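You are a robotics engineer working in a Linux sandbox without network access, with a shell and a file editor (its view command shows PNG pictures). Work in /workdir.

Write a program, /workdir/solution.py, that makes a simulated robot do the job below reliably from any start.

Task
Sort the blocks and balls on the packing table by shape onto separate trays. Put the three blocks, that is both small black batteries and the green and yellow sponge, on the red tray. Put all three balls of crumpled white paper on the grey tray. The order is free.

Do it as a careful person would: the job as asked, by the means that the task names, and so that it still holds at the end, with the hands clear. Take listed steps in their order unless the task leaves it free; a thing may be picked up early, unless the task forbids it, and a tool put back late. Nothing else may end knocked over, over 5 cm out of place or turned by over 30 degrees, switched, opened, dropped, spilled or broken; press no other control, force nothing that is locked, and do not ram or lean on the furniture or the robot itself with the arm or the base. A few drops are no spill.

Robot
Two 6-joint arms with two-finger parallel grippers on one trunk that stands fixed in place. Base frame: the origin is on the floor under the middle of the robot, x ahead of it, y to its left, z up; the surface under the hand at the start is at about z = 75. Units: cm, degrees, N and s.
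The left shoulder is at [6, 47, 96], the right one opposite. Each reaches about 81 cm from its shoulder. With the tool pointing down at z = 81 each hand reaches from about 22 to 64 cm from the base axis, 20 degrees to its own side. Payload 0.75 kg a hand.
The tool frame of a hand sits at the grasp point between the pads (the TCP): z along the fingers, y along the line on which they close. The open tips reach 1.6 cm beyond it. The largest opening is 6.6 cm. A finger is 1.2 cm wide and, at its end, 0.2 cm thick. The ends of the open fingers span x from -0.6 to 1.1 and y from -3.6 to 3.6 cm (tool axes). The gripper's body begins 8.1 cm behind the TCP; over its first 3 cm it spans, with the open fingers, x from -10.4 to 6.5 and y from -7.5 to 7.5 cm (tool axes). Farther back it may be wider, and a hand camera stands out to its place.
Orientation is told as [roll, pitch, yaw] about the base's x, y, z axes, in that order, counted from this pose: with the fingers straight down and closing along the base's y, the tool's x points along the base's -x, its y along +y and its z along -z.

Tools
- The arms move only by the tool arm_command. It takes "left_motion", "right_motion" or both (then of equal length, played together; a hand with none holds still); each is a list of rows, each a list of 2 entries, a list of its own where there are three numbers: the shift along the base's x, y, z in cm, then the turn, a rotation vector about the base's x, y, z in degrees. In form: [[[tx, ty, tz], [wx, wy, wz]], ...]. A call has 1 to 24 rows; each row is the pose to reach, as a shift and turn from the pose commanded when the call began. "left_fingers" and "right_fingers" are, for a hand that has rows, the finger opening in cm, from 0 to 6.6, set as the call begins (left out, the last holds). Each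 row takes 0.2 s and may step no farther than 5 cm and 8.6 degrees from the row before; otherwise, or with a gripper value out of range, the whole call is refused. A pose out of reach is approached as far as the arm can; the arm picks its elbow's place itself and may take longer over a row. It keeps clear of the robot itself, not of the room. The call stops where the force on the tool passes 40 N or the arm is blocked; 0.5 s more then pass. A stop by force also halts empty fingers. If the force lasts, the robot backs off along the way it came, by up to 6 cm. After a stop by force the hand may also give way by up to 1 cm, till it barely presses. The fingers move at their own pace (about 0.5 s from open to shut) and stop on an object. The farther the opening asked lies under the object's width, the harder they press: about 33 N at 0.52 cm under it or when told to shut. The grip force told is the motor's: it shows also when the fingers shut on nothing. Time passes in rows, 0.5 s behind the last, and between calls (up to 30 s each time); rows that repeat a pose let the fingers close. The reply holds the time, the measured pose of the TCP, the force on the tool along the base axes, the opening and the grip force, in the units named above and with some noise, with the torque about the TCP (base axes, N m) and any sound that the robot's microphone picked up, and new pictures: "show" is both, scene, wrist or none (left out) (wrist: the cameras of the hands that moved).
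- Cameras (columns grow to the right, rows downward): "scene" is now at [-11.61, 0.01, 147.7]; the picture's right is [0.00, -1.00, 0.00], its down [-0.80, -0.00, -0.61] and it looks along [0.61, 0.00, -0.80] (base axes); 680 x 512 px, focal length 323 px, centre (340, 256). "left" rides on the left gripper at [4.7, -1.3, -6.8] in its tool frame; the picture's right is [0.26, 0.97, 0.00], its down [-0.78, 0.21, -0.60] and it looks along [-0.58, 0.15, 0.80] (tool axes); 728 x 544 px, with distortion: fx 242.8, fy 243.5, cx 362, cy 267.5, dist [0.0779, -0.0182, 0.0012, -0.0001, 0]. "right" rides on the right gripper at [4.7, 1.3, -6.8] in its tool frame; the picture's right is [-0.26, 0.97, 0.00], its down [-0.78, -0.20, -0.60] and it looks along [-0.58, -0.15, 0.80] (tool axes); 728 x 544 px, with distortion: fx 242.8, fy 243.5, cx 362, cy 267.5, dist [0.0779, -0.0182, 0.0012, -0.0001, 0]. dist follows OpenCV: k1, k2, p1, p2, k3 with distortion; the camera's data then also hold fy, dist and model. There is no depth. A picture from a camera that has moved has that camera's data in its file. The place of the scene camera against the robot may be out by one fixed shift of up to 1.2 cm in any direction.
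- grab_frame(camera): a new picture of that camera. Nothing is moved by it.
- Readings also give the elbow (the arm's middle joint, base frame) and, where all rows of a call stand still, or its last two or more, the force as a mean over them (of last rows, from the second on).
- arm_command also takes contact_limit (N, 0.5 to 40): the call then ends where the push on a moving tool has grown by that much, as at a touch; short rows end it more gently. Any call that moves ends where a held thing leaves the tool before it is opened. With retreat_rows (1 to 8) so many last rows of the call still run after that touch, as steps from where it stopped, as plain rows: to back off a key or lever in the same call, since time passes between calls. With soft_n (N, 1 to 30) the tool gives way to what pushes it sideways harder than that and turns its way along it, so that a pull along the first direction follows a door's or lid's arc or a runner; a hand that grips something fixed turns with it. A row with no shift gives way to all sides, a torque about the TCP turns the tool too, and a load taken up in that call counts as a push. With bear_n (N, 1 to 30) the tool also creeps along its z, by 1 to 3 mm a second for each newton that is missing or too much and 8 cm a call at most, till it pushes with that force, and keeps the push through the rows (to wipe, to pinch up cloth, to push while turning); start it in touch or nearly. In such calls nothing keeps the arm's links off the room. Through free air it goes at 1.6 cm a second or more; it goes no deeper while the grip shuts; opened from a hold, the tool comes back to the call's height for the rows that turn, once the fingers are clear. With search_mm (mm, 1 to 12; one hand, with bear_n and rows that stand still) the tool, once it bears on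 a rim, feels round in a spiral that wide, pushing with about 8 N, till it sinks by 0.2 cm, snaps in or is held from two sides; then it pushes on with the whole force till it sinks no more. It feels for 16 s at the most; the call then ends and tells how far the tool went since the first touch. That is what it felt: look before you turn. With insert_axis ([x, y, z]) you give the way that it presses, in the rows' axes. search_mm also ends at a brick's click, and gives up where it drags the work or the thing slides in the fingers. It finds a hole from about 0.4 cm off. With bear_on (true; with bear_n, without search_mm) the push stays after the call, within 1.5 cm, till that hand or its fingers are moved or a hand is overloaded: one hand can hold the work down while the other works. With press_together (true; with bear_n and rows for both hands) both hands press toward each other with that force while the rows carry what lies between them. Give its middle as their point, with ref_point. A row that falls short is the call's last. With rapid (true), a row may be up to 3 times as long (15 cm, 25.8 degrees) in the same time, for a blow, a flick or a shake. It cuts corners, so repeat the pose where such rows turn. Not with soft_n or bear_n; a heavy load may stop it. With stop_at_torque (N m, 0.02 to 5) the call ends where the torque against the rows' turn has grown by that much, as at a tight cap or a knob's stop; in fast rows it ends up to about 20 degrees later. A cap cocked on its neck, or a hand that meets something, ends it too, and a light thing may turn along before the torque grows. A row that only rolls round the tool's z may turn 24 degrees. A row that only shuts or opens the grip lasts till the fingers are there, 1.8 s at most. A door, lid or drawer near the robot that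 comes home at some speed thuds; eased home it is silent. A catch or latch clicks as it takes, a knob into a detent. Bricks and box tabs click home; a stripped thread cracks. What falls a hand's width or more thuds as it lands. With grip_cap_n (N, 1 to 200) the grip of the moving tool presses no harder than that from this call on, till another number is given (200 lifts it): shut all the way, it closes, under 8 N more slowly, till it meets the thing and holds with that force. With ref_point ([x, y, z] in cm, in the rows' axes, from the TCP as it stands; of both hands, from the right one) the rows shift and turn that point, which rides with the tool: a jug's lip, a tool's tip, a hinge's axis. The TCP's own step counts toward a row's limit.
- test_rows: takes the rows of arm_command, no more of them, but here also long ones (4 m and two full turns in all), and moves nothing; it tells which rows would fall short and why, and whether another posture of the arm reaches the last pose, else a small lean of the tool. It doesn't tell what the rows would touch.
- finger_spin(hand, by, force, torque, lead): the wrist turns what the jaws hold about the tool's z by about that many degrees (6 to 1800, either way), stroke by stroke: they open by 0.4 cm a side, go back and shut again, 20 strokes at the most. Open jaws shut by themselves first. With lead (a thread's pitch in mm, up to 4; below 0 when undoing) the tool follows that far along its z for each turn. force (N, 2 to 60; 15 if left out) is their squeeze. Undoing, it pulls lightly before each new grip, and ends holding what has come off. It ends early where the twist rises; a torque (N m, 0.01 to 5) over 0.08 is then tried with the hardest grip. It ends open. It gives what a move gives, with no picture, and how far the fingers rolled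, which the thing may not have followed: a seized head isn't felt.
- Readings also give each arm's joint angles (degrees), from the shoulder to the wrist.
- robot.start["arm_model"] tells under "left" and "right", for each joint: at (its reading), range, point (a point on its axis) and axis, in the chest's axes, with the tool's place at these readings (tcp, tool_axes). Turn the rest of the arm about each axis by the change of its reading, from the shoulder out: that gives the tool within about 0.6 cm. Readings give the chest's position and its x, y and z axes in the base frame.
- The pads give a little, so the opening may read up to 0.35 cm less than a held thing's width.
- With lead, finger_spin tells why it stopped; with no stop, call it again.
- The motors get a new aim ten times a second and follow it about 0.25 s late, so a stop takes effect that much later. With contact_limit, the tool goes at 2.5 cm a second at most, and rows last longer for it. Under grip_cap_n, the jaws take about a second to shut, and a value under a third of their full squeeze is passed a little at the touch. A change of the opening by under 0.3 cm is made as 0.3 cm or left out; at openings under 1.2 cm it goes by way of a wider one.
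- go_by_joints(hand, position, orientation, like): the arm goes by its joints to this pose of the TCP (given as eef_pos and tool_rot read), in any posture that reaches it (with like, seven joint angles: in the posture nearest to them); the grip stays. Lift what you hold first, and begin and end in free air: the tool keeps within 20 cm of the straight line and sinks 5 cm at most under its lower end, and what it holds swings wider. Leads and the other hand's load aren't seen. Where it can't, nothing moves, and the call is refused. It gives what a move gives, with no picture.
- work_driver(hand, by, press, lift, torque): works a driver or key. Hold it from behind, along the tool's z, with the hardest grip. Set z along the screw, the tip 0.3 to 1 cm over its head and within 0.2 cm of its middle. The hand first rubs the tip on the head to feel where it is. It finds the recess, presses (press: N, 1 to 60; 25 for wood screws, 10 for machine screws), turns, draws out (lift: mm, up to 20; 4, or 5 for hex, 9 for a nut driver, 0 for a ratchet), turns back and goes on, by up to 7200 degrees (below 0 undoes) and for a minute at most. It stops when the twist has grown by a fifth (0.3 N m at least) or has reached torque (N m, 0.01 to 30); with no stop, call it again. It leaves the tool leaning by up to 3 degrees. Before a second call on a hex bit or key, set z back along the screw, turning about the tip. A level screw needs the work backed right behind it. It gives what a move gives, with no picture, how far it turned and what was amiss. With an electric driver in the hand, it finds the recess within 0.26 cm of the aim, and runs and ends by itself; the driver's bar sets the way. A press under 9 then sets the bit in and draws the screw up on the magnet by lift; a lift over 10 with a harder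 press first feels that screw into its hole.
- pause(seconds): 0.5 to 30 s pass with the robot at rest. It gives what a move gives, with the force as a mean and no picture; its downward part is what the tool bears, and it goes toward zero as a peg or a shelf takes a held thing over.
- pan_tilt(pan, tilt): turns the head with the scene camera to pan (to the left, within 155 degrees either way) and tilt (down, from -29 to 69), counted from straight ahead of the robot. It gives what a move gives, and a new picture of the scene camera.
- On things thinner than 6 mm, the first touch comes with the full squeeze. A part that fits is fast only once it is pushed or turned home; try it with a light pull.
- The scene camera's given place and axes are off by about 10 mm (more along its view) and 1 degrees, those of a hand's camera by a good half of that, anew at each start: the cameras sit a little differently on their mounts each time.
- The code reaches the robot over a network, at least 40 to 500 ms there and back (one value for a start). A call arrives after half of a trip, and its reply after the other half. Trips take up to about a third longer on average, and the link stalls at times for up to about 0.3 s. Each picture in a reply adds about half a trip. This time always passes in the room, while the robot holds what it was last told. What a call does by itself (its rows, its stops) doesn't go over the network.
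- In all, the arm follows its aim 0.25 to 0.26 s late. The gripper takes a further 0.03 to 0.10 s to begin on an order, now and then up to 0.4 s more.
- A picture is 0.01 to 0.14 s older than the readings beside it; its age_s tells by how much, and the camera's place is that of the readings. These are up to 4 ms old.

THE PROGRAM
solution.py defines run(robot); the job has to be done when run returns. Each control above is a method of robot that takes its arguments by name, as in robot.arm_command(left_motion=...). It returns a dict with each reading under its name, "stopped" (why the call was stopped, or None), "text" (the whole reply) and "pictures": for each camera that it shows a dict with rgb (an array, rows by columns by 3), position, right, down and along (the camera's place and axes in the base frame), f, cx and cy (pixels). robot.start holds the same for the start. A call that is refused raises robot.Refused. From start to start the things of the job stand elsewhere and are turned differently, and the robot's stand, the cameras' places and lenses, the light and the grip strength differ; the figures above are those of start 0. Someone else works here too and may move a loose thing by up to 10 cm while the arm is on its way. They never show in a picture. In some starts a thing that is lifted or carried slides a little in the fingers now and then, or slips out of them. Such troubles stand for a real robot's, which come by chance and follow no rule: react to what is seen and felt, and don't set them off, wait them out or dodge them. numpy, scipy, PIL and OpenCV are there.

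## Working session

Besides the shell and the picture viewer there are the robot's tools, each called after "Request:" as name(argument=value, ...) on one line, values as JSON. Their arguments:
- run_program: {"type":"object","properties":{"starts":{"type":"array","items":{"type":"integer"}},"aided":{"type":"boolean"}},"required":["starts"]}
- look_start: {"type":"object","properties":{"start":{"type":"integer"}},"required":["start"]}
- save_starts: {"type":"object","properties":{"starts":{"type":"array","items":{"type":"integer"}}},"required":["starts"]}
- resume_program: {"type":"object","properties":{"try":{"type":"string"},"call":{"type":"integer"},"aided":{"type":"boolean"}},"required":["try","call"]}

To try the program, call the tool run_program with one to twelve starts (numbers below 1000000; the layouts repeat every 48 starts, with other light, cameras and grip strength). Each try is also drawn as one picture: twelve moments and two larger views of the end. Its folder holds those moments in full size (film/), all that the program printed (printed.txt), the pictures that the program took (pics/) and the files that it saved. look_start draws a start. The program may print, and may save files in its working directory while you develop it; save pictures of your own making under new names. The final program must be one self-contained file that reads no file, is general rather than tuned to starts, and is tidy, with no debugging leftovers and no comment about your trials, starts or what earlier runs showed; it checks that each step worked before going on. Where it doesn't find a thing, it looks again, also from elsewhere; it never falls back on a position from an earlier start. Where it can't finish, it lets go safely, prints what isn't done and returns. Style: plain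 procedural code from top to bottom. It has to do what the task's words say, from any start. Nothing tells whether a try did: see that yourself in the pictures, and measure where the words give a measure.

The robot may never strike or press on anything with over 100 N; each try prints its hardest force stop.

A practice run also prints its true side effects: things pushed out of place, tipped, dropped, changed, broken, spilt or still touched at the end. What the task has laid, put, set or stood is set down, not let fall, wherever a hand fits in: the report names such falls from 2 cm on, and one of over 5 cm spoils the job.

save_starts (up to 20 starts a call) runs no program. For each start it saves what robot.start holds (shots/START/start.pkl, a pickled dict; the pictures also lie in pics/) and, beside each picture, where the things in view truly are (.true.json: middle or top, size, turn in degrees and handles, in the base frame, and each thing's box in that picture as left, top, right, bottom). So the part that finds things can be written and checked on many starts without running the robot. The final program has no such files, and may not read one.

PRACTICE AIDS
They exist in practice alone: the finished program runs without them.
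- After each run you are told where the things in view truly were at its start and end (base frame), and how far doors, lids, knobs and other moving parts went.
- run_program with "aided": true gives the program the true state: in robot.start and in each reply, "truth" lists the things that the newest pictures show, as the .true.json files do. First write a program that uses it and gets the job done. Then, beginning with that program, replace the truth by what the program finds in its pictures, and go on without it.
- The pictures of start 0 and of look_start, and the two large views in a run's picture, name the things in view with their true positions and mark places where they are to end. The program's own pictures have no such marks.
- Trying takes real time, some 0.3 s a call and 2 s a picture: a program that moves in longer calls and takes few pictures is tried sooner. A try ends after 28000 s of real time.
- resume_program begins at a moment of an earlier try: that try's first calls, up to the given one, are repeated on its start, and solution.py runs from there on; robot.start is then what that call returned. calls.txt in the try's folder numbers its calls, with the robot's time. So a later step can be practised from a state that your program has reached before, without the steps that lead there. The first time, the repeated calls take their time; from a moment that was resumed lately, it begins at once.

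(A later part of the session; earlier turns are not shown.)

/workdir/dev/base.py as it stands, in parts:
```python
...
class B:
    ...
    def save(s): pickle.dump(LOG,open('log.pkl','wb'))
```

Request:
run_program(starts=[1058,1059,1060,1061,1062,1063,1064,1065,1066,1067,1068,1069], aided=false)

```text
start 1058: the program ran to its end; ended at 384 s after 269 calls; force stops 0; side effects: none; picture: runs/073_start1058/film.png
truly, at the start (base frame, cm): printer battery middle [25.5, -15.3, 76.5], turned -175.0 degrees; red tray top [60.0, -5.0, 75.3], turned -90.0 degrees; printer battery middle [32.6, 9.0, 76.5], turned -63.0 degrees; sponge middle [26.5, -31.1, 76.6]; crumpled wrapper middle [30.5, 19.3, 77.0], turned -99.0 degrees; grey tray top [58.0, 16.5, 75.4], turned -90.0 degrees; paper ball middle [25.2, -2.9, 77.2], turned -121.0 degrees; paper ball middle [37.0, 29.1, 77.2], turned -17.0 degrees; green pass sticker middle [50.0, 30.1, 75.1], turned -90.0 degrees; green pass sticker middle [55.0, 30.5, 75.1], turned -80.0 degrees; sticker sheet middle [55.0, 30.5, 75.0], turned -86.0 degrees; grey tray middle [58.0, 16.5, 76.5], turned -90.0 degrees; parcel scale tare button middle [48.7, 44.1, 76.9], slid to -0.0 (shut 0.0, open 0.2); green pass sticker middle [60.0, 30.8, 75.1], turned -70.0 degrees; mailer box left flap middle [60.7, -20.4, 80.8], turned to 180.1 degrees (shut 0.0, open 180.0); red tray middle [60.0, -5.0, 77.5], turned -90.0 degrees
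truly, at the end (base frame, cm): printer battery middle [49.3, -10.4, 76.9], turned 95.0 degrees; red tray top [60.0, -5.0, 75.3], turned -90.0 degrees; printer battery middle [50.2, -2.4, 76.9], turned -59.0 degrees; sponge middle [58.8, -7.5, 77.0]; crumpled wrapper middle [53.4, 13.6, 77.4], turned 1.0 degrees; grey tray top [58.0, 16.5, 75.4], turned -90.0 degrees; paper ball middle [51.7, 21.4, 77.7], turned -152.0 degrees; paper ball middle [59.4, 19.1, 77.3], turned -53.0 degrees; parcel scale tare button middle [48.7, 44.1, 76.9], slid to -0.0 (shut 0.0, open 0.2); mailer box right flap middle [61.7, -47.4, 82.6], turned to 152.0 degrees (shut 0.0, open 180.0); parcel scale middle [59.5, 51.5, 75.9], turned -90.0 degrees; green pass sticker middle [50.0, 30.1, 75.1], turned -90.0 degrees; long wrapped lamp middle [61.8, -41.1, 77.4], turned -88.0 degrees; long wrapped lamp middle [61.1, -36.5, 77.4], turned -88.0 degrees; green pass sticker middle [55.0, 30.5, 75.1], turned -80.0 degrees; sticker sheet middle [55.0, 30.5, 75.0], turned -86.0 degrees
truly, parts that move: parcel scale tare button slides from 0 (shut) to 2 (open) mm: -0 at the start, -0 to -0 on the way, -0 at the end; mailer box left flap turns from 0 (shut) to 180 (open) degrees: 180.1 at the start, 180.1 to 180.1 on the way, 180.1 at the end; mailer box right flap turns from 0 (shut) to 180 (open) degrees: 152 at the start, 152 to 152 on the way, 152 at the end
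Done: the blocks are on the red tray, the balls on the grey tray.

start 1059: the program ran to its end; ended at 365 s after 240 calls; force stops 0; side effects: none; picture: runs/073_start1059/film.png
truly, at the start (base frame, cm): printer battery middle [25.4, -25.4, 76.5], turned 7.0 degrees; red tray top [60.0, -15.0, 75.3], turned -90.0 degrees; printer battery middle [38.3, 5.1, 76.5], turned -167.0 degrees; sponge middle [41.8, -42.6, 76.6]; crumpled wrapper middle [25.1, 18.8, 77.0], turned 17.0 degrees; grey tray top [58.0, 6.5, 75.4], turned -90.0 degrees; paper ball middle [26.6, -12.8, 77.2], turned 51.0 degrees; paper ball middle [34.5, 28.4, 77.2], turned -41.0 degrees; green pass sticker middle [50.0, 20.1, 75.1], turned -90.0 degrees; grey tray middle [58.0, 6.5, 76.5], turned -90.0 degrees; green pass sticker middle [55.0, 20.5, 75.1], turned -80.0 degrees; sticker sheet middle [55.0, 20.5, 75.0], turned -86.0 degrees; mailer box left flap middle [60.7, -30.4, 80.8], turned to 180.1 degrees (shut 0.0, open 180.0); parcel scale tare button middle [48.8, 34.0, 76.9], slid to -0.0 (shut 0.0, open 0.2); green pass sticker middle [60.0, 20.8, 75.1], turned -70.0 degrees; red tray middle [60.0, -15.0, 77.5], turned -90.0 degrees
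truly, at the end (base frame, cm): printer battery middle [50.0, -18.9, 76.9], turned 1.0 degrees; red tray top [60.0, -15.0, 75.3], turned -90.0 degrees; printer battery middle [51.7, -10.3, 76.9], turned 106.0 degrees; sponge middle [59.1, -16.9, 77.0]; crumpled wrapper middle [53.4, 4.1, 77.4], turned 160.0 degrees; grey tray top [57.9, 6.7, 75.4], turned -89.0 degrees; paper ball middle [60.8, 11.5, 77.7], turned 117.0 degrees; paper ball middle [51.9, 12.0, 77.7], turned -56.0 degrees; mailer box right flap middle [61.7, -57.4, 82.6], turned to 152.0 degrees (shut 0.0, open 180.0); parcel scale tare button middle [48.8, 34.0, 76.9], slid to -0.0 (shut 0.0, open 0.2); short wrapped lamp middle [59.3, -42.3, 77.4], turned -88.0 degrees; long wrapped lamp middle [61.1, -46.5, 77.4], turned -88.0 degrees; long wrapped lamp middle [61.8, -51.2, 77.4], turned -88.0 degrees; mailer box middle [60.9, -44.2, 78.0], turned -88.0 degrees; parcel scale middle [59.5, 41.5, 75.9], turned -90.0 degrees; long wrapped lamp middle [60.6, -37.3, 77.4], turned -89.0 degrees
truly, parts that move: mailer box left flap turns from 0 (shut) to 180 (open) degrees: 180.1 at the start, 180.1 to 180.1 on the way, 180.1 at the end; parcel scale tare button slides from 0 (shut) to 2 (open) mm: -0 at the start, -0 to -0 on the way, -0 at the end; mailer box right flap turns from 0 (shut) to 180 (open) degrees: 152 at the start, 152 to 152 on the way, 152 at the end; mailer box lid turns from 0 (shut) to 180 (open) degrees: 180.4 at the start, 180.4 to 180.4 on the way, 180.4 at the end
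Done: the blocks are on the red tray, the balls on the grey tray.

start 1060: the program ran to its end; ended at 400 s after 266 calls; force stops 0; side effects: none; picture: runs/073_start1060/film.png
truly, at the start (base frame, cm): printer battery middle [33.8, -16.2, 76.5], turned 10.0 degrees; red tray top [65.0, 0.0, 75.3], turned -90.0 degrees; printer battery middle [40.9, 8.3, 76.5], turned -11.0 degrees; sponge middle [39.7, -31.2, 76.6]; crumpled wrapper middle [46.5, 24.8, 77.0], turned -94.0 degrees; grey tray top [63.0, 21.5, 75.4], turned -90.0 degrees; paper ball middle [28.8, 3.3, 77.2], turned -174.0 degrees; paper ball middle [43.5, 46.2, 77.2], turned -78.0 degrees; green pass sticker middle [55.0, 35.1, 75.1], turned -90.0 degrees; green pass sticker middle [60.0, 35.5, 75.1], turned -80.0 degrees; sticker sheet middle [60.0, 35.5, 75.0], turned -86.0 degrees; grey tray middle [63.0, 21.5, 76.5], turned -90.0 degrees; mailer box left flap middle [65.7, -15.4, 80.8], turned to 180.1 degrees (shut 0.0, open 180.0); green pass sticker middle [65.0, 35.8, 75.1], turned -70.0 degrees; red tray middle [65.0, 0.0, 77.5], turned -90.0 degrees; long wrapped lamp middle [65.6, -22.3, 77.4], turned -89.0 degrees
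truly, at the end (base frame, cm): printer battery middle [51.7, -4.3, 76.9], turned -6.0 degrees; red tray top [63.6, -0.4, 75.3], turned -91.0 degrees; printer battery middle [53.3, 4.5, 76.9], turned 90.0 degrees; sponge middle [61.1, -1.3, 77.0]; crumpled wrapper middle [58.4, 19.0, 77.4], turned 163.0 degrees; grey tray top [63.0, 21.5, 75.4], turned -90.0 degrees; paper ball middle [58.3, 26.0, 77.7], turned 179.0 degrees; paper ball middle [67.7, 24.6, 77.7], turned -140.0 degrees; green pass sticker middle [55.0, 35.1, 75.1], turned -90.0 degrees; mailer box right flap middle [66.7, -42.4, 82.6], turned to 152.0 degrees (shut 0.0, open 180.0); parcel scale middle [64.5, 56.5, 75.9], turned -90.0 degrees; green pass sticker middle [60.0, 35.5, 75.1], turned -80.0 degrees; sticker sheet middle [60.0, 35.5, 75.0], turned -86.0 degrees
truly, parts that move: mailer box left flap turns from 0 (shut) to 180 (open) degrees: 180.1 at the start, 180.1 to 180.1 on the way, 180.1 at the end; mailer box right flap turns from 0 (shut) to 180 (open) degrees: 152 at the start, 152 to 152 on the way, 152 at the end; parcel scale tare button slides from 0 (shut) to 2 (open) mm: -0 at the start, -0 to -0 on the way, -0 at the end
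Done: the blocks are on the red tray, the balls on the grey tray.

start 1061: the program ran to its end; ended at 452 s after 304 calls; force stops 0; side effects: sponge was let fall 2 cm into its place; picture: runs/073_start1061/film.png
truly, at the start (base frame, cm): printer battery middle [28.1, -17.7, 76.5], turned 13.0 degrees; red tray top [64.3, -6.7, 75.3], turned -93.0 degrees; printer battery middle [27.6, 5.6, 76.5], turned -33.0 degrees; sponge middle [35.9, -31.1, 76.6]; crumpled wrapper middle [23.9, 20.1, 77.0], turned -66.0 degrees; grey tray top [58.0, 16.5, 75.4], turned -90.0 degrees; paper ball middle [38.4, -3.9, 77.2], turned -89.0 degrees; paper ball middle [40.3, 25.8, 77.2], turned 162.0 degrees; green pass sticker middle [50.0, 30.1, 75.1], turned -90.0 degrees; grey tray middle [58.0, 16.5, 76.5], turned -90.0 degrees; green pass sticker middle [55.0, 30.5, 75.1], turned -80.0 degrees; sticker sheet middle [55.0, 30.5, 75.0], turned -86.0 degrees; green pass sticker middle [60.0, 30.8, 75.1], turned -70.0 degrees; parcel scale tare button middle [48.7, 44.1, 76.9], slid to -0.0 (shut 0.0, open 0.2); red tray middle [64.3, -6.7, 77.5], turned -93.0 degrees; marker pen middle [71.0, 32.0, 75.9], turned -70.0 degrees
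truly, at the end (base frame, cm): printer battery middle [55.7, -1.7, 76.9], turned -41.0 degrees; red tray top [64.3, -6.7, 75.3], turned -93.0 degrees; printer battery middle [54.1, -10.3, 76.9], turned -92.0 degrees; sponge middle [64.5, -6.8, 77.0]; crumpled wrapper middle [54.7, 21.4, 77.4], turned 0.0 degrees; grey tray top [58.0, 16.5, 75.4], turned -90.0 degrees; paper ball middle [62.6, 20.9, 77.7], turned -73.0 degrees; paper ball middle [52.0, 13.9, 77.7], turned 157.0 degrees; mailer box right flap middle [61.7, -47.4, 82.6], turned to 152.0 degrees (shut 0.0, open 180.0); parcel scale middle [59.5, 51.5, 75.9], turned -90.0 degrees; green pass sticker middle [50.0, 30.2, 75.1], turned -90.0 degrees; long wrapped lamp middle [61.8, -41.1, 77.4], turned -88.0 degrees; green pass sticker middle [55.0, 30.5, 75.1], turned -80.0 degrees; sticker sheet middle [55.0, 30.5, 75.0], turned -86.0 degrees; long wrapped lamp middle [61.1, -36.5, 77.4], turned -88.0 degrees; short wrapped lamp middle [59.3, -32.3, 77.4], turned -88.0 degrees
truly, parts that move: parcel scale tare button slides from 0 (shut) to 2 (open) mm: -0 at the start, -0 to -0 on the way, -0 at the end; mailer box left flap turns from 0 (shut) to 180 (open) degrees: 180.1 at the start, 180.1 to 180.1 on the way, 180.1 at the end; mailer box right flap turns from 0 (shut) to 180 (open) degrees: 152 at the start, 152 to 152 on the way, 152 at the end; mailer box lid turns from 0 (shut) to 180 (open) degrees: 180.4 at the start, 180.4 to 180.4 on the way, 180.4 at the end
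Done: the blocks are on the red tray, the balls on the grey tray.

start 1062: the program ran to its end; ended at 466 s after 252 calls; force stops 0; side effects: none; picture: runs/073_start1062/film.png
truly, at the start (base frame, cm): printer battery middle [29.8, -8.2, 76.5], turned -108.0 degrees; red tray top [64.6, -13.0, 75.3], turned -93.0 degrees; printer battery middle [28.7, 6.7, 76.5], turned -41.0 degrees; sponge middle [26.9, -39.9, 76.6]; crumpled wrapper middle [22.6, 18.0, 77.0], turned 24.0 degrees; grey tray top [53.0, 11.5, 75.4], turned -90.0 degrees; paper ball middle [42.0, -9.1, 77.2], turned 169.0 degrees; paper ball middle [34.8, 30.3, 77.2], turned 121.0 degrees; mailer box left flap middle [55.7, -25.4, 80.8], turned to 180.1 degrees (shut 0.0, open 180.0); long wrapped lamp middle [55.6, -32.3, 77.4], turned -89.0 degrees; green pass sticker middle [45.0, 25.1, 75.1], turned -90.0 degrees; short wrapped lamp middle [54.3, -37.3, 77.4], turned -88.0 degrees; grey tray middle [53.0, 11.5, 76.5], turned -90.0 degrees; green pass sticker middle [50.0, 25.5, 75.1], turned -80.0 degrees; sticker sheet middle [50.0, 25.5, 75.0], turned -86.0 degrees; mailer box middle [55.9, -39.2, 78.0], turned -88.0 degrees
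truly, at the end (base frame, cm): printer battery middle [55.9, -6.1, 76.9], turned -59.0 degrees; red tray top [64.6, -13.0, 75.3], turned -93.0 degrees; printer battery middle [53.5, -15.5, 76.9], turned -88.0 degrees; sponge middle [63.5, -11.7, 77.0]; crumpled wrapper middle [56.3, 15.5, 77.4], turned 148.0 degrees; grey tray top [53.0, 11.5, 75.4], turned -90.0 degrees; paper ball middle [49.1, 7.9, 77.7], turned -176.0 degrees; paper ball middle [46.7, 15.0, 77.7], turned 70.0 degrees; mailer box right flap middle [56.7, -52.4, 82.6], turned to 152.0 degrees (shut 0.0, open 180.0); parcel scale middle [54.5, 46.5, 75.9], turned -90.0 degrees; long wrapped lamp middle [56.8, -46.2, 77.4], turned -88.0 degrees; long wrapped lamp middle [56.1, -41.5, 77.4], turned -88.0 degrees; short wrapped lamp middle [54.3, -37.3, 77.4], turned -88.0 degrees; mailer box middle [55.9, -39.2, 78.0], turned -88.0 degrees; long wrapped lamp middle [55.6, -32.3, 77.4], turned -89.0 degrees; green pass sticker middle [45.0, 25.1, 75.1], turned -90.0 degrees
truly, parts that move: mailer box left flap turns from 0 (shut) to 180 (open) degrees: 180.1 at the start, 180.1 to 180.1 on the way, 180.1 at the end; parcel scale tare button slides from 0 (shut) to 2 (open) mm: -0 at the start, -0 to -0 on the way, -0 at the end; mailer box right flap turns from 0 (shut) to 180 (open) degrees: 152 at the start, 152 to 152 on the way, 152 at the end; mailer box lid turns from 0 (shut) to 180 (open) degrees: 180.4 at the start, 180.4 to 180.4 on the way, 180.4 at the end
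Done: the blocks are on the red tray, the balls on the grey tray.

start 1063: the program ran to its end; ended at 602 s after 388 calls; force stops 0; side effects: none; picture: runs/073_start1063/film.png
truly, at the start (base frame, cm): printer battery middle [24.1, -20.6, 76.5], turned 24.0 degrees; red tray top [60.0, -15.0, 75.3], turned -90.0 degrees; printer battery middle [36.6, 2.1, 76.5], turned 165.0 degrees; sponge middle [32.2, -33.1, 76.6]; crumpled wrapper middle [33.4, 15.6, 77.0], turned 148.0 degrees; grey tray top [58.0, 6.5, 75.4], turned -90.0 degrees; paper ball middle [25.8, -6.4, 77.2], turned 4.0 degrees; paper ball middle [36.2, 30.7, 77.2], turned -74.0 degrees; green pass sticker middle [50.0, 20.1, 75.1], turned -90.0 degrees; grey tray middle [58.0, 6.5, 76.5], turned -90.0 degrees; green pass sticker middle [55.0, 20.5, 75.1], turned -80.0 degrees; sticker sheet middle [55.0, 20.5, 75.0], turned -86.0 degrees; parcel scale tare button middle [48.7, 34.1, 76.9], slid to -0.0 (shut 0.0, open 0.2); green pass sticker middle [60.0, 20.8, 75.1], turned -70.0 degrees; red tray middle [60.0, -15.0, 77.5], turned -90.0 degrees; mailer box left flap middle [60.7, -30.4, 80.8], turned to 180.1 degrees (shut 0.0, open 180.0)
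truly, at the end (base frame, cm): printer battery middle [21.0, -23.3, 76.5], turned 33.0 degrees; red tray top [60.0, -15.0, 75.3], turned -90.0 degrees; printer battery middle [50.9, -9.2, 76.9], turned 97.0 degrees; sponge middle [59.1, -17.5, 77.0]; crumpled wrapper middle [52.9, 3.6, 77.4], turned 141.0 degrees; grey tray top [57.7, 6.8, 75.4], turned -90.0 degrees; paper ball middle [51.8, 12.0, 77.7], turned -1.0 degrees; paper ball middle [60.7, 9.2, 77.7], turned -105.0 degrees; mailer box right flap middle [61.7, -57.4, 82.6], turned to 152.0 degrees (shut 0.0, open 180.0); short wrapped lamp middle [59.3, -42.3, 77.4], turned -88.0 degrees; long wrapped lamp middle [61.1, -46.5, 77.4], turned -88.0 degrees; long wrapped lamp middle [61.8, -51.1, 77.4], turned -88.0 degrees; mailer box middle [61.0, -44.2, 78.0], turned -88.0 degrees; parcel scale middle [59.5, 41.5, 75.9], turned -90.0 degrees; long wrapped lamp middle [60.6, -37.3, 77.4], turned -89.0 degrees; mailer box left flap middle [60.7, -30.4, 80.8], turned to 180.1 degrees (shut 0.0, open 180.0)
truly, parts that move: parcel scale tare button slides from 0 (shut) to 2 (open) mm: -0 at the start, -0 to -0 on the way, -0 at the end; mailer box left flap turns from 0 (shut) to 180 (open) degrees: 180.1 at the start, 180.1 to 180.1 on the way, 180.1 at the end; mailer box right flap turns from 0 (shut) to 180 (open) degrees: 152 at the start, 152 to 152 on the way, 152 at the end; mailer box lid turns from 0 (shut) to 180 (open) degrees: 180.4 at the start, 180.4 to 180.4 on the way, 180.4 at the end
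Not done: 1 of 3 things not set down on the red tray

start 1064: the program ran to its end; ended at 351 s after 232 calls; force stops 0; side effects: none; picture: runs/073_start1064/film.png
truly, at the start (base frame, cm): printer battery middle [29.9, -23.6, 76.5], turned 137.0 degrees; red tray top [55.0, -5.0, 75.3], turned -90.0 degrees; printer battery middle [26.1, 17.6, 76.5], turned -107.0 degrees; sponge middle [34.4, -35.5, 76.6]; crumpled wrapper middle [34.4, 29.1, 77.0], turned -127.0 degrees; grey tray top [53.0, 16.5, 75.4], turned -90.0 degrees; paper ball middle [25.8, 5.9, 77.2], turned 52.0 degrees; paper ball middle [28.7, 41.9, 77.2], turned -146.0 degrees; green pass sticker middle [45.0, 30.1, 75.1], turned -90.0 degrees; mailer box left flap middle [55.7, -20.4, 80.8], turned to 180.1 degrees (shut 0.0, open 180.0); green pass sticker middle [50.0, 30.5, 75.1], turned -80.0 degrees; sticker sheet middle [50.0, 30.5, 75.0], turned -86.0 degrees; grey tray middle [53.0, 16.5, 76.5], turned -90.0 degrees; red tray middle [55.0, -5.0, 77.5], turned -90.0 degrees; green pass sticker middle [55.0, 30.8, 75.1], turned -70.0 degrees; parcel scale tare button middle [43.8, 44.0, 76.9], slid to -0.0 (shut 0.0, open 0.2)
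truly, at the end (base frame, cm): printer battery middle [44.0, -8.8, 76.9], turned 179.0 degrees; red tray top [55.0, -5.0, 75.3], turned -90.0 degrees; printer battery middle [43.6, -0.7, 76.9], turned 66.0 degrees; sponge middle [52.9, -7.4, 77.0]; crumpled wrapper middle [57.7, 20.4, 77.4], turned 144.0 degrees; grey tray top [53.0, 16.5, 75.4], turned -90.0 degrees; paper ball middle [53.1, 12.7, 77.7], turned 10.0 degrees; paper ball middle [47.1, 19.5, 77.7], turned 151.0 degrees; parcel scale tare button middle [43.8, 44.0, 76.9], slid to -0.0 (shut 0.0, open 0.2); mailer box right flap middle [56.7, -47.4, 82.6], turned to 152.0 degrees (shut 0.0, open 180.0); parcel scale middle [54.5, 51.5, 75.9], turned -90.0 degrees; long wrapped lamp middle [56.8, -41.2, 77.4], turned -88.0 degrees; green pass sticker middle [45.0, 30.1, 75.1], turned -90.0 degrees; long wrapped lamp middle [56.1, -36.5, 77.4], turned -88.0 degrees; blue bin middle [59.9, -68.2, 81.5], turned -96.0 degrees; short wrapped lamp middle [54.3, -32.3, 77.4], turned -88.0 degrees
truly, parts that move: mailer box left flap turns from 0 (shut) to 180 (open) degrees: 180.1 at the start, 180.1 to 180.1 on the way, 180.1 at the end; parcel scale tare button slides from 0 (shut) to 2 (open) mm: -0 at the start, -0 to -0 on the way, -0 at the end; mailer box right flap turns from 0 (shut) to 180 (open) degrees: 152 at the start, 152 to 152 on the way, 152 at the end
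Done: the blocks are on the red tray, the balls on the grey tray.

start 1065: the program ran to its end; ended at 427 s after 244 calls; force stops 0; side effects: none; picture: runs/073_start1065/film.png
truly, at the start (base frame, cm): printer battery middle [45.8, -26.9, 76.5], turned 44.0 degrees; red tray top [60.0, -10.0, 75.3], turned -90.0 degrees; printer battery middle [25.7, 6.8, 76.5], turned -92.0 degrees; sponge middle [25.6, -28.5, 76.6]; crumpled wrapper middle [38.6, 15.4, 77.0], turned 130.0 degrees; grey tray top [58.0, 11.5, 75.4], turned -90.0 degrees; paper ball middle [28.4, -0.7, 77.2], turned -171.0 degrees; paper ball middle [30.8, 33.4, 77.2], turned -133.0 degrees; green pass sticker middle [50.0, 25.1, 75.1], turned -90.0 degrees; grey tray middle [58.0, 11.5, 76.5], turned -90.0 degrees
truly, at the end (base frame, cm): printer battery middle [50.3, -6.9, 76.9], turned 91.0 degrees; red tray top [60.0, -10.0, 75.3], turned -90.0 degrees; printer battery middle [49.2, -14.2, 76.9], turned 0.0 degrees; sponge middle [58.2, -12.4, 77.0]; crumpled wrapper middle [53.6, 9.8, 77.4], turned 175.0 degrees; paper ball middle [53.0, 16.9, 77.7], turned 171.0 degrees; paper ball middle [60.1, 18.3, 77.4], turned -177.0 degrees; mailer box right flap middle [61.7, -52.4, 82.6], turned to 152.0 degrees (shut 0.0, open 180.0); parcel scale middle [59.5, 46.5, 75.9], turned -90.0 degrees; long wrapped lamp middle [61.8, -46.1, 77.4], turned -88.0 degrees; long wrapped lamp middle [61.1, -41.5, 77.4], turned -88.0 degrees; short wrapped lamp middle [59.3, -37.3, 77.4], turned -88.0 degrees; mailer box middle [61.0, -39.2, 78.0], turned -88.0 degrees; green pass sticker middle [50.0, 25.1, 75.1], turned -90.0 degrees; long wrapped lamp middle [60.6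, -32.3, 77.4], turned -89.0 degrees; green pass sticker middle [55.0, 25.5, 75.1], turned -80.0 degrees
truly, parts that move: mailer box right flap turns from 0 (shut) to 180 (open) degrees: 152 at the start, 152 to 152 on the way, 152 at the end; mailer box left flap turns from 0 (shut) to 180 (open) degrees: 180.1 at the start, 180.1 to 180.1 on the way, 180.1 at the end; parcel scale tare button slides from 0 (shut) to 2 (open) mm: -0 at the start, -0 to -0 on the way, -0 at the end; mailer box lid turns from 0 (shut) to 180 (open) degrees: 180.4 at the start, 180.4 to 180.4 on the way, 180.4 at the end
Done: the blocks are on the red tray, the balls on the grey tray.

start 1066: the program ran to its end; ended at 395 s after 248 calls; force stops 0; side effects: none; picture: runs/073_start1066/film.png
truly, at the start (base frame, cm): printer battery middle [29.2, -15.0, 76.5], turned -150.0 degrees; red tray top [65.0, 0.0, 75.3], turned -90.0 degrees; printer battery middle [42.7, 11.4, 76.5], turned -46.0 degrees; sponge middle [47.7, -18.9, 76.6]; crumpled wrapper middle [35.3, 26.8, 77.0], turned -103.0 degrees; grey tray top [63.0, 21.5, 75.4], turned -90.0 degrees; paper ball middle [33.2, 12.6, 77.2], turned -146.0 degrees; paper ball middle [29.4, 38.4, 77.2], turned -32.0 degrees; green pass sticker middle [55.0, 35.1, 75.1], turned -90.0 degrees; green pass sticker middle [60.0, 35.5, 75.1], turned -80.0 degrees; sticker sheet middle [60.0, 35.5, 75.0], turned -86.0 degrees; grey tray middle [63.0, 21.5, 76.5], turned -90.0 degrees; green pass sticker middle [65.0, 35.8, 75.1], turned -70.0 degrees; mailer box left flap middle [65.7, -15.4, 80.8], turned to 180.1 degrees (shut 0.0, open 180.0); parcel scale middle [64.5, 56.5, 75.9], turned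 -90.0 degrees; marker pen middle [76.0, 37.0, 75.9], turned -70.0 degrees
truly, at the end (base frame, cm): printer battery middle [62.8, 2.6, 76.9], turned -129.0 degrees; red tray top [65.0, 0.0, 75.3], turned -90.0 degrees; printer battery middle [53.8, 2.9, 76.9], turned 174.0 degrees; sponge middle [57.0, -5.4, 77.0]; crumpled wrapper middle [58.4, 18.6, 77.4], turned -7.0 degrees; grey tray top [63.0, 21.5, 75.4], turned -90.0 degrees; paper ball middle [65.8, 25.5, 77.7], turned -161.0 degrees; paper ball middle [57.0, 26.6, 77.7], turned -65.0 degrees; green pass sticker middle [55.0, 35.2, 75.1], turned -90.0 degrees; mailer box right flap middle [66.7, -42.4, 82.6], turned to 152.0 degrees (shut 0.0, open 180.0); parcel scale middle [64.5, 56.5, 75.9], turned -90.0 degrees; green pass sticker middle [60.0, 35.5, 75.1], turned -80.0 degrees; sticker sheet middle [60.0, 35.5, 75.0], turned -86.0 degrees
truly, parts that move: mailer box left flap turns from 0 (shut) to 180 (open) degrees: 180.1 at the start, 180.1 to 180.1 on the way, 180.1 at the end; mailer box right flap turns from 0 (shut) to 180 (open) degrees: 152 at the start, 152 to 152 on the way, 152 at the end; parcel scale tare button slides from 0 (shut) to 2 (open) mm: -0 at the start, -0 to -0 on the way, -0 at the end
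Done: the blocks are on the red tray, the balls on the grey tray.

start 1067: the program ran to its end; ended at 404 s after 270 calls; force stops 0; side effects: sponge was let fall 2 cm into its place; picture: runs/073_start1067/film.png
truly, at the start (base frame, cm): printer battery middle [28.3, -26.6, 76.5], turned -3.0 degrees; red tray top [60.0, -10.0, 75.3], turned -90.0 degrees; printer battery middle [34.7, 14.1, 76.5], turned 116.0 degrees; sponge middle [38.4, -41.6, 76.6]; crumpled wrapper middle [28.8, 25.6, 77.0], turned 148.0 degrees; grey tray top [58.0, 11.5, 75.4], turned -90.0 degrees; paper ball middle [34.4, -5.7, 77.2], turned -116.0 degrees; paper ball middle [42.3, 26.6, 77.2], turned -172.0 degrees; red tray middle [60.0, -10.0, 77.5], turned -90.0 degrees; mailer box left flap middle [60.7, -25.4, 80.8], turned to 180.1 degrees (shut 0.0, open 180.0); grey tray middle [58.0, 11.5, 76.5], turned -90.0 degrees; long wrapped lamp middle [60.6, -32.3, 77.4], turned -89.0 degrees; green pass sticker middle [50.0, 25.1, 75.1], turned -90.0 degrees; short wrapped lamp middle [59.3, -37.3, 77.4], turned -88.0 degrees
truly, at the end (base frame, cm): printer battery middle [49.0, -13.4, 76.9], turned -4.0 degrees; red tray top [60.0, -10.0, 75.3], turned -90.0 degrees; printer battery middle [50.4, -4.6, 76.9], turned -78.0 degrees; sponge middle [58.0, -12.2, 77.0]; crumpled wrapper middle [53.6, 8.6, 77.4], turned 176.0 degrees; grey tray top [58.0, 11.5, 75.4], turned -90.0 degrees; paper ball middle [61.4, 15.1, 77.7], turned -100.0 degrees; paper ball middle [52.6, 16.1, 77.7], turned 154.0 degrees; parcel scale tare button middle [48.7, 39.1, 76.9], slid to -0.0 (shut 0.0, open 0.2); mailer box right flap middle [61.7, -52.4, 82.6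], turned to 152.0 degrees (shut 0.0, open 180.0); parcel scale middle [59.5, 46.5, 75.9], turned -90.0 degrees; long wrapped lamp middle [61.8, -46.1, 77.4], turned -88.0 degrees; long wrapped lamp middle [61.1, -41.5, 77.4], turned -88.0 degrees; short wrapped lamp middle [59.3, -37.3, 77.4], turned -88.0 degrees; mailer box middle [61.0, -39.2, 78.0], turned -88.0 degrees; long wrapped lamp middle [60.6, -32.3, 77.4], turned -89.0 degrees
truly, parts that move: mailer box left flap turns from 0 (shut) to 180 (open) degrees: 180.1 at the start, 180.1 to 180.1 on the way, 180.1 at the end; mailer box right flap turns from 0 (shut) to 180 (open) degrees: 152 at the start, 152 to 152 on the way, 152 at the end; parcel scale tare button slides from 0 (shut) to 2 (open) mm: -0 at the start, -0 to -0 on the way, -0 at the end; mailer box lid turns from 0 (shut) to 180 (open) degrees: 180.4 at the start, 180.4 to 180.4 on the way, 180.4 at the end
Done: the blocks are on the red tray, the balls on the grey tray.

start 1068: the program ran to its end; ended at 378 s after 233 calls; force stops 0; side effects: none; picture: runs/073_start1068/film.png
truly, at the start (base frame, cm): printer battery middle [24.3, -12.1, 76.5], turned 49.0 degrees; red tray top [55.0, -5.0, 75.3], turned -90.0 degrees; printer battery middle [27.3, 12.4, 76.5], turned 71.0 degrees; sponge middle [27.5, -28.2, 76.6]; crumpled wrapper middle [33.9, 25.1, 76.8], turned 68.0 degrees; grey tray top [53.0, 16.5, 75.4], turned -90.0 degrees; paper ball middle [29.7, 3.0, 77.2], turned 8.0 degrees; paper ball middle [28.1, 33.5, 77.2], turned -40.0 degrees; green pass sticker middle [45.0, 30.1, 75.1], turned -90.0 degrees; grey tray middle [53.0, 16.5, 76.5], turned -90.0 degrees; green pass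 sticker middle [50.0, 30.5, 75.1], turned -80.0 degrees; sticker sheet middle [50.0, 30.5, 75.0], turned -86.0 degrees; green pass sticker middle [55.0, 30.8, 75.1], turned -70.0 degrees; parcel scale tare button middle [43.7, 44.1, 76.9], slid to -0.0 (shut 0.0, open 0.2); red tray middle [55.0, -5.0, 77.5], turned -90.0 degrees; mailer box left flap middle [55.7, -20.4, 80.8], turned to 180.1 degrees (shut 0.0, open 180.0)
truly, at the end (base frame, cm): printer battery middle [59.0, -7.3, 76.9], turned -63.0 degrees; red tray top [54.5, -4.8, 75.3], turned -90.0 degrees; printer battery middle [42.7, -0.8, 76.9], turned -1.0 degrees; sponge middle [46.9, -8.5, 77.0]; crumpled wrapper middle [48.6, 13.1, 77.2], turned 178.0 degrees; grey tray top [53.0, 16.5, 75.4], turned -90.0 degrees; paper ball middle [56.2, 19.5, 77.7], turned 15.0 degrees; paper ball middle [47.1, 19.5, 77.7], turned -54.0 degrees; parcel scale tare button middle [43.7, 44.1, 76.9], slid to -0.0 (shut 0.0, open 0.2); mailer box right flap middle [56.7, -47.4, 82.6], turned to 152.0 degrees (shut 0.0, open 180.0); parcel scale middle [54.5, 51.5, 75.9], turned -90.0 degrees; long wrapped lamp middle [56.8, -41.1, 77.4], turned -88.0 degrees; long wrapped lamp middle [56.1, -36.5, 77.4], turned -88.0 degrees; blue bin middle [60.0, -68.2, 81.5], turned -96.0 degrees; green pass sticker middle [45.0, 30.2, 75.1], turned -90.0 degrees; short wrapped lamp middle [54.3, -32.3, 77.4], turned -88.0 degrees
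truly, parts that move: parcel scale tare button slides from 0 (shut) to 2 (open) mm: -0 at the start, -0 to -0 on the way, -0 at the end; mailer box left flap turns from 0 (shut) to 180 (open) degrees: 180.1 at the start, 180.1 to 180.1 on the way, 180.1 at the end; mailer box right flap turns from 0 (shut) to 180 (open) degrees: 152 at the start, 152 to 152 on the way, 152 at the end; mailer box lid turns from 0 (shut) to 180 (open) degrees: 180.4 at the start, 180.4 to 180.4 on the way, 180.4 at the end
Done: the blocks are on the red tray, the balls on the grey tray.

start 1069: the program ran to its end; ended at 419 s after 281 calls; force stops 0; side effects: none; picture: runs/073_start1069/film.png
truly, at the start (base frame, cm): printer battery middle [27.4, -12.1, 76.5], turned -89.0 degrees; red tray top [60.0, -5.0, 75.3], turned -90.0 degrees; printer battery middle [40.2, 11.4, 76.5], turned 128.0 degrees; sponge middle [40.6, -30.1, 76.6]; crumpled wrapper middle [34.5, 22.0, 77.0], turned 62.0 degrees; grey tray top [58.0, 16.5, 75.4], turned -90.0 degrees; paper ball middle [33.8, 2.8, 77.2], turned -31.0 degrees; paper ball middle [38.1, 35.5, 77.2], turned 152.0 degrees; green pass sticker middle [50.0, 30.1, 75.1], turned -90.0 degrees; grey tray middle [58.0, 16.5, 76.5], turned -90.0 degrees; green pass sticker middle [55.0, 30.5, 75.1], turned -80.0 degrees; sticker sheet middle [55.0, 30.5, 75.0], turned -86.0 degrees; mailer box left flap middle [60.7, -20.4, 80.8], turned to 180.1 degrees (shut 0.0, open 180.0); red tray middle [60.0, -5.0, 77.5], turned -90.0 degrees
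truly, at the end (base frame, cm): printer battery middle [48.3, -9.5, 76.9], turned -1.0 degrees; red tray top [59.9, -5.0, 75.3], turned -90.0 degrees; printer battery middle [48.5, -0.5, 76.9], turned 0.0 degrees; sponge middle [57.0, -6.8, 77.0]; crumpled wrapper middle [53.0, 12.9, 77.4], turned 173.0 degrees; grey tray top [58.0, 16.5, 75.4], turned -90.0 degrees; paper ball middle [51.5, 20.8, 77.7], turned -22.0 degrees; paper ball middle [60.3, 20.5, 77.7], turned 118.0 degrees; mailer box right flap middle [61.7, -47.4, 82.6], turned to 152.0 degrees (shut 0.0, open 180.0); parcel scale middle [59.5, 51.5, 75.9], turned -90.0 degrees; green pass sticker middle [50.0, 30.2, 75.1], turned -90.0 degrees; long wrapped lamp middle [61.8, -41.1, 77.4], turned -88.0 degrees; long wrapped lamp middle [61.1, -36.5, 77.4], turned -88.0 degrees; short wrapped lamp middle [59.3, -32.3, 77.4], turned -88.0 degrees; green pass sticker middle [55.0, 30.5, 75.1], turned -80.0 degrees; sticker sheet middle [55.0, 30.5, 75.0], turned -86.0 degrees
truly, parts that move: mailer box left flap turns from 0 (shut) to 180 (open) degrees: 180.1 at the start, 180.1 to 180.1 on the way, 180.1 at the end; mailer box right flap turns from 0 (shut) to 180 (open) degrees: 152 at the start, 152 to 152 on the way, 152 at the end; parcel scale tare button slides from 0 (shut) to 2 (open) mm: -0 at the start, -0 to -0 on the way, -0 at the end
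Done: the blocks are on the red tray, the balls on the grey tray.
```

View /workdir/runs/073_start1063/film.png

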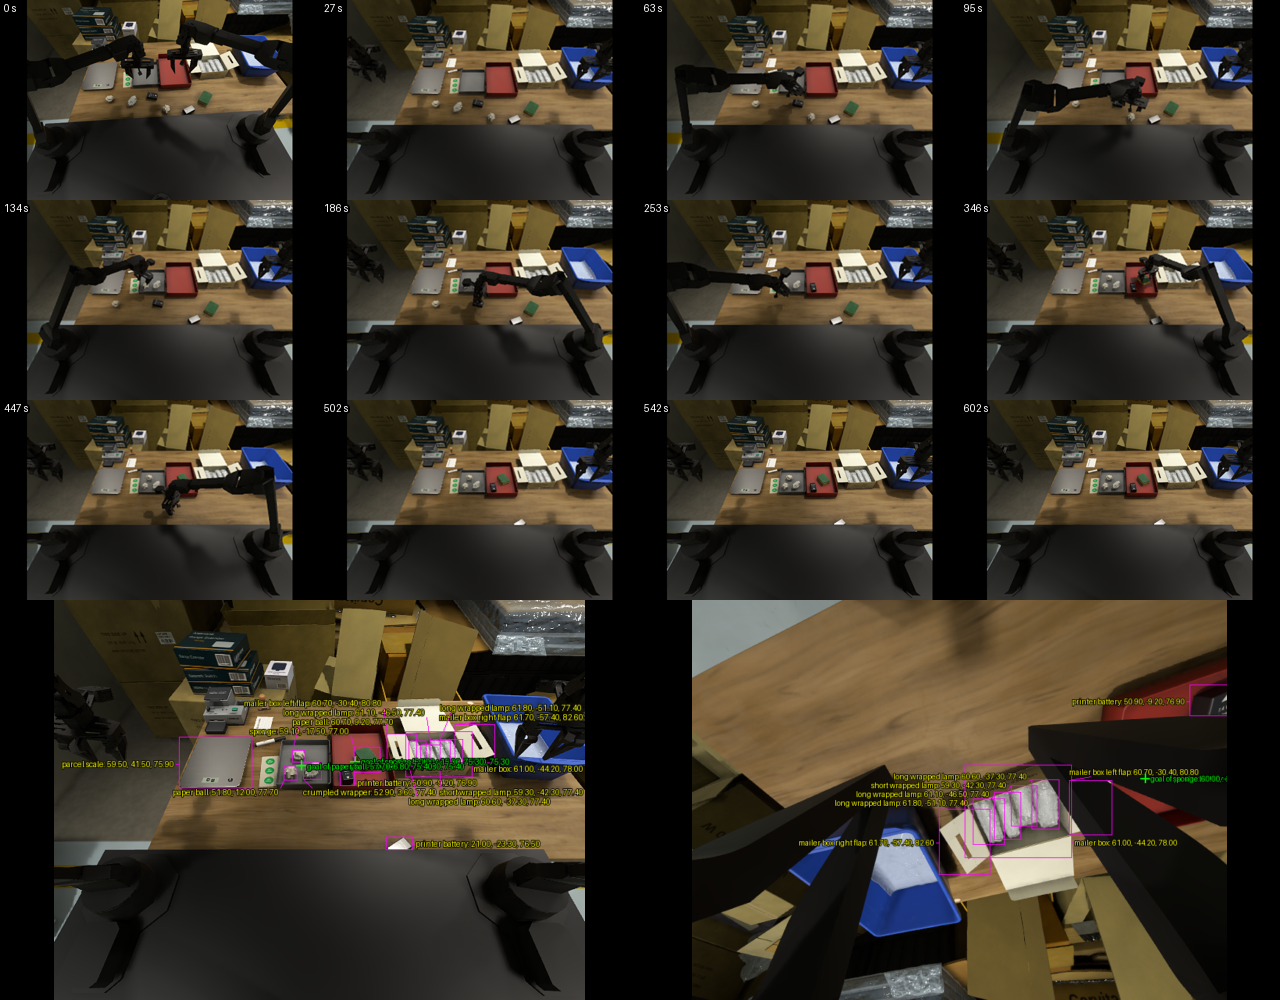

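```bash
cd /workdir && ls runs/073_start1063/pics | grep png | tr '\n' ' '; echo; head -5 runs/073_start1063/calls.txt; grep -v arm_command runs/073_start1063/calls.txt | tr '\n' ';'; ls dev
```

```text
000_left.png 000_right.png 000_scene.png 004_scene.png 005_scene.png 007_left.png 010_left.png 014_right.png 016_right.png 020_scene.png 025_left.png 028_left.png 061_scene.png 065_left.png 068_left.png 101_scene.png 106_right.png 108_right.png 122_scene.png 125_right.png 128_right.png 161_scene.png 165_left.png 167_left.png 196_scene.png 200_right.png 202_right.png 212_right.png 214_right.png 217_right.png 219_right.png 221_right.png 225_right.png 227_right.png 229_right.png 231_right.png 233_right.png 236_right.png 266_scene.png 270_right.png 272_right.png 284_scene.png 288_right.png 290_right.png 294_scene.png 298_right.png 302_right.png 306_right.png 343_scene.png 347_right.png 349_right.png 361_scene.png 364_right.png 366_right.png 369_right.png 372_scene.png 375_right.png 377_right.png 380_right.png 384_scene.png 387_right.png 390_right.png 392_scene.png 394_left.png 396_left.png 398_left.png 400_left.png 402_left.png 404_left.png 406_left.png 408_left.png 412_right.png 414_right.png 416_right.png 419_right.png 421_right.png 423_right.png 425_right.png 427_right.png 
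1 2.9 s arm_command
2 5.5 s arm_command
3 6.7 s pan_tilt
4 6.9 s grab_frame
5 11.4 s arm_command
3 6.7 s pan_tilt;4 6.9 s grab_frame;6 11.6 s grab_frame;8 14.2 s grab_frame;11 20.8 s grab_frame;13 22.8 s grab_frame;16 27.4 s grab_frame;20 41.5 s grab_frame;22 45.0 s grab_frame;48 85.6 s grab_frame;51 96.0 s grab_frame;54 99.7 s grab_frame;81 140.8 s grab_frame;85 151.7 s grab_frame;87 154.5 s grab_frame;99 174.7 s grab_frame;102 183.6 s grab_frame;104 185.9 s grab_frame;134 227.8 s grab_frame;138 235.3 s grab_frame;140 237.5 s grab_frame;166 277.2 s grab_frame;170 286.8 s grab_frame;172 289.3 s grab_frame;181 301.0 s grab_frame;183 302.4 s grab_frame;186 304.7 s grab_frame;188 306.1 s grab_frame;190 307.4 s grab_frame;193 309.7 s grab_frame;195 311.1 s grab_frame;197 312.5 s grab_frame;199 313.9 s grab_frame;201 315.4 s grab_frame;204 317.9 s grab_frame;232 358.7 s grab_frame;236 365.6 s grab_frame;238 368.2 s grab_frame;249 385.0 s grab_frame;253 393.3 s grab_frame;255 395.5 s grab_frame;259 402.7 s grab_frame;263 413.4 s grab_frame;267 421.4 s grab_frame;270 424.4 s grab_frame;305 475.1 s grab_frame;309 484.6 s grab_frame;311 486.8 s grab_frame;322 502.1 s grab_frame;325 508.0 s grab_frame;327 512.4 s grab_frame;330 515.4 s grab_frame;333 521.8 s grab_frame;336 527.0 s grab_frame;338 531.4 s grab_frame;341 534.5 s grab_frame;345 541.7 s grab_frame;348 547.3 s grab_frame;351 552.6 s grab_frame;353 558.0 s grab_frame;355 561.1 s grab_frame;357 563.0 s grab_frame;359 565.0 s grab_frame;361 567.2 s grab_frame;363 569.2 s grab_frame;365 571.9 s grab_frame;367 574.2 s grab_frame;369 576.5 s grab_frame;373 582.7 s grab_frame;375 584.5 s grab_frame;377 586.6 s grab_frame;379 588.9 s grab_frame;381 590.6 s grab_frame;383 593.4 s grab_frame;385 595.4 s grab_frame;387 597.7 s grab_frame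;all4.sh
base.py
build.sh
c1.py
c2.py
c3.py
c4.py
c5.py
cam.py
e1.py
e2.py
e3.py
e4.py
e5.py
e6.py
e7.py
e8.py
e9.py
ed.py
ev.py
g.png
g1.py
grid.py
h.png
lib.py
m0.png
m1.png
m1.py
m2.py
m3.py
m4.py
map.py
mont.py
mv.py
nom.pkl
p1.py
p2.py
p3.py
pe.py
pics.py
pp.sh
rows.pkl
s1.py
s2.py
s3.py
s4.py
s5.py
s6.py
s7.py
s8.py
s9.py
sl.py
slide_line.txt
sol.py
sv.py
t1.py
t2.py
t3.py
t4.py
t5.py
t6.py
t7.py
t8.py
tab.py
tr.sh
u1.py
u2.py
u3.py
u4.py
u5.py
u6.py
u7.py
u8.py
u9.py
v1.py
v10.py
v11.py
v12.py
v2.py
v3.py
v4.py
v5.py
v6.py
v7.py
v8.py
v9.py
wrap.py
x1.py
x10.py
x11.py
x12.py
x13.py
x14.py
x15.py
x16.py
x17.py
x18.py
x19.py
x2.py
x3.py
x4.py
x5.py
x6.py
x7.py
x8.py
x9.py
y0.py
y1.py
y2.py
y3.py
```

```bash
cd /workdir && cat dev/mont.py; python3 - <<'E'
from PIL import Image, ImageDraw
import glob
d='runs/073_start1063/pics/'
names=['106_right','108_right','270_right','272_right','288_right','290_right','298_right','347_right','349_right','364_right','366_right','369_right','375_right','377_right','380_right','387_right','390_right','412_right','414_right','416_right']
W,H=364,272
im=Image.new('RGB',(W*5,H*4))
for i,n in enumerate(names):
    p=Image.open(d+n+'.png').convert('RGB').resize((W,H)); ImageDraw.Draw(p).text((4,4),n,fill=(255,255,0)); im.paste(p,(i%5*W,i//5*H))
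im.save('dev/m0.png')
E
```

```text
import pickle,sys,cv2,numpy as np
ims=[]
for s in range(int(sys.argv[1]),int(sys.argv[2])):
    d=pickle.load(open(f'shots/{s}/start.pkl','rb'))
    im=d['pictures']['scene']['rgb'][90:380,20:680].copy()
    cv2.putText(im,str(s),(5,20),0,0.7,(255,255,0),2)
    ims.append(im)
while len(ims)%2: ims.append(ims[0]*0)
m=np.vstack([np.hstack(ims[i:i+2]) for i in range(0,len(ims),2)])
cv2.imwrite(sys.argv[3],m[...,::-1])
```

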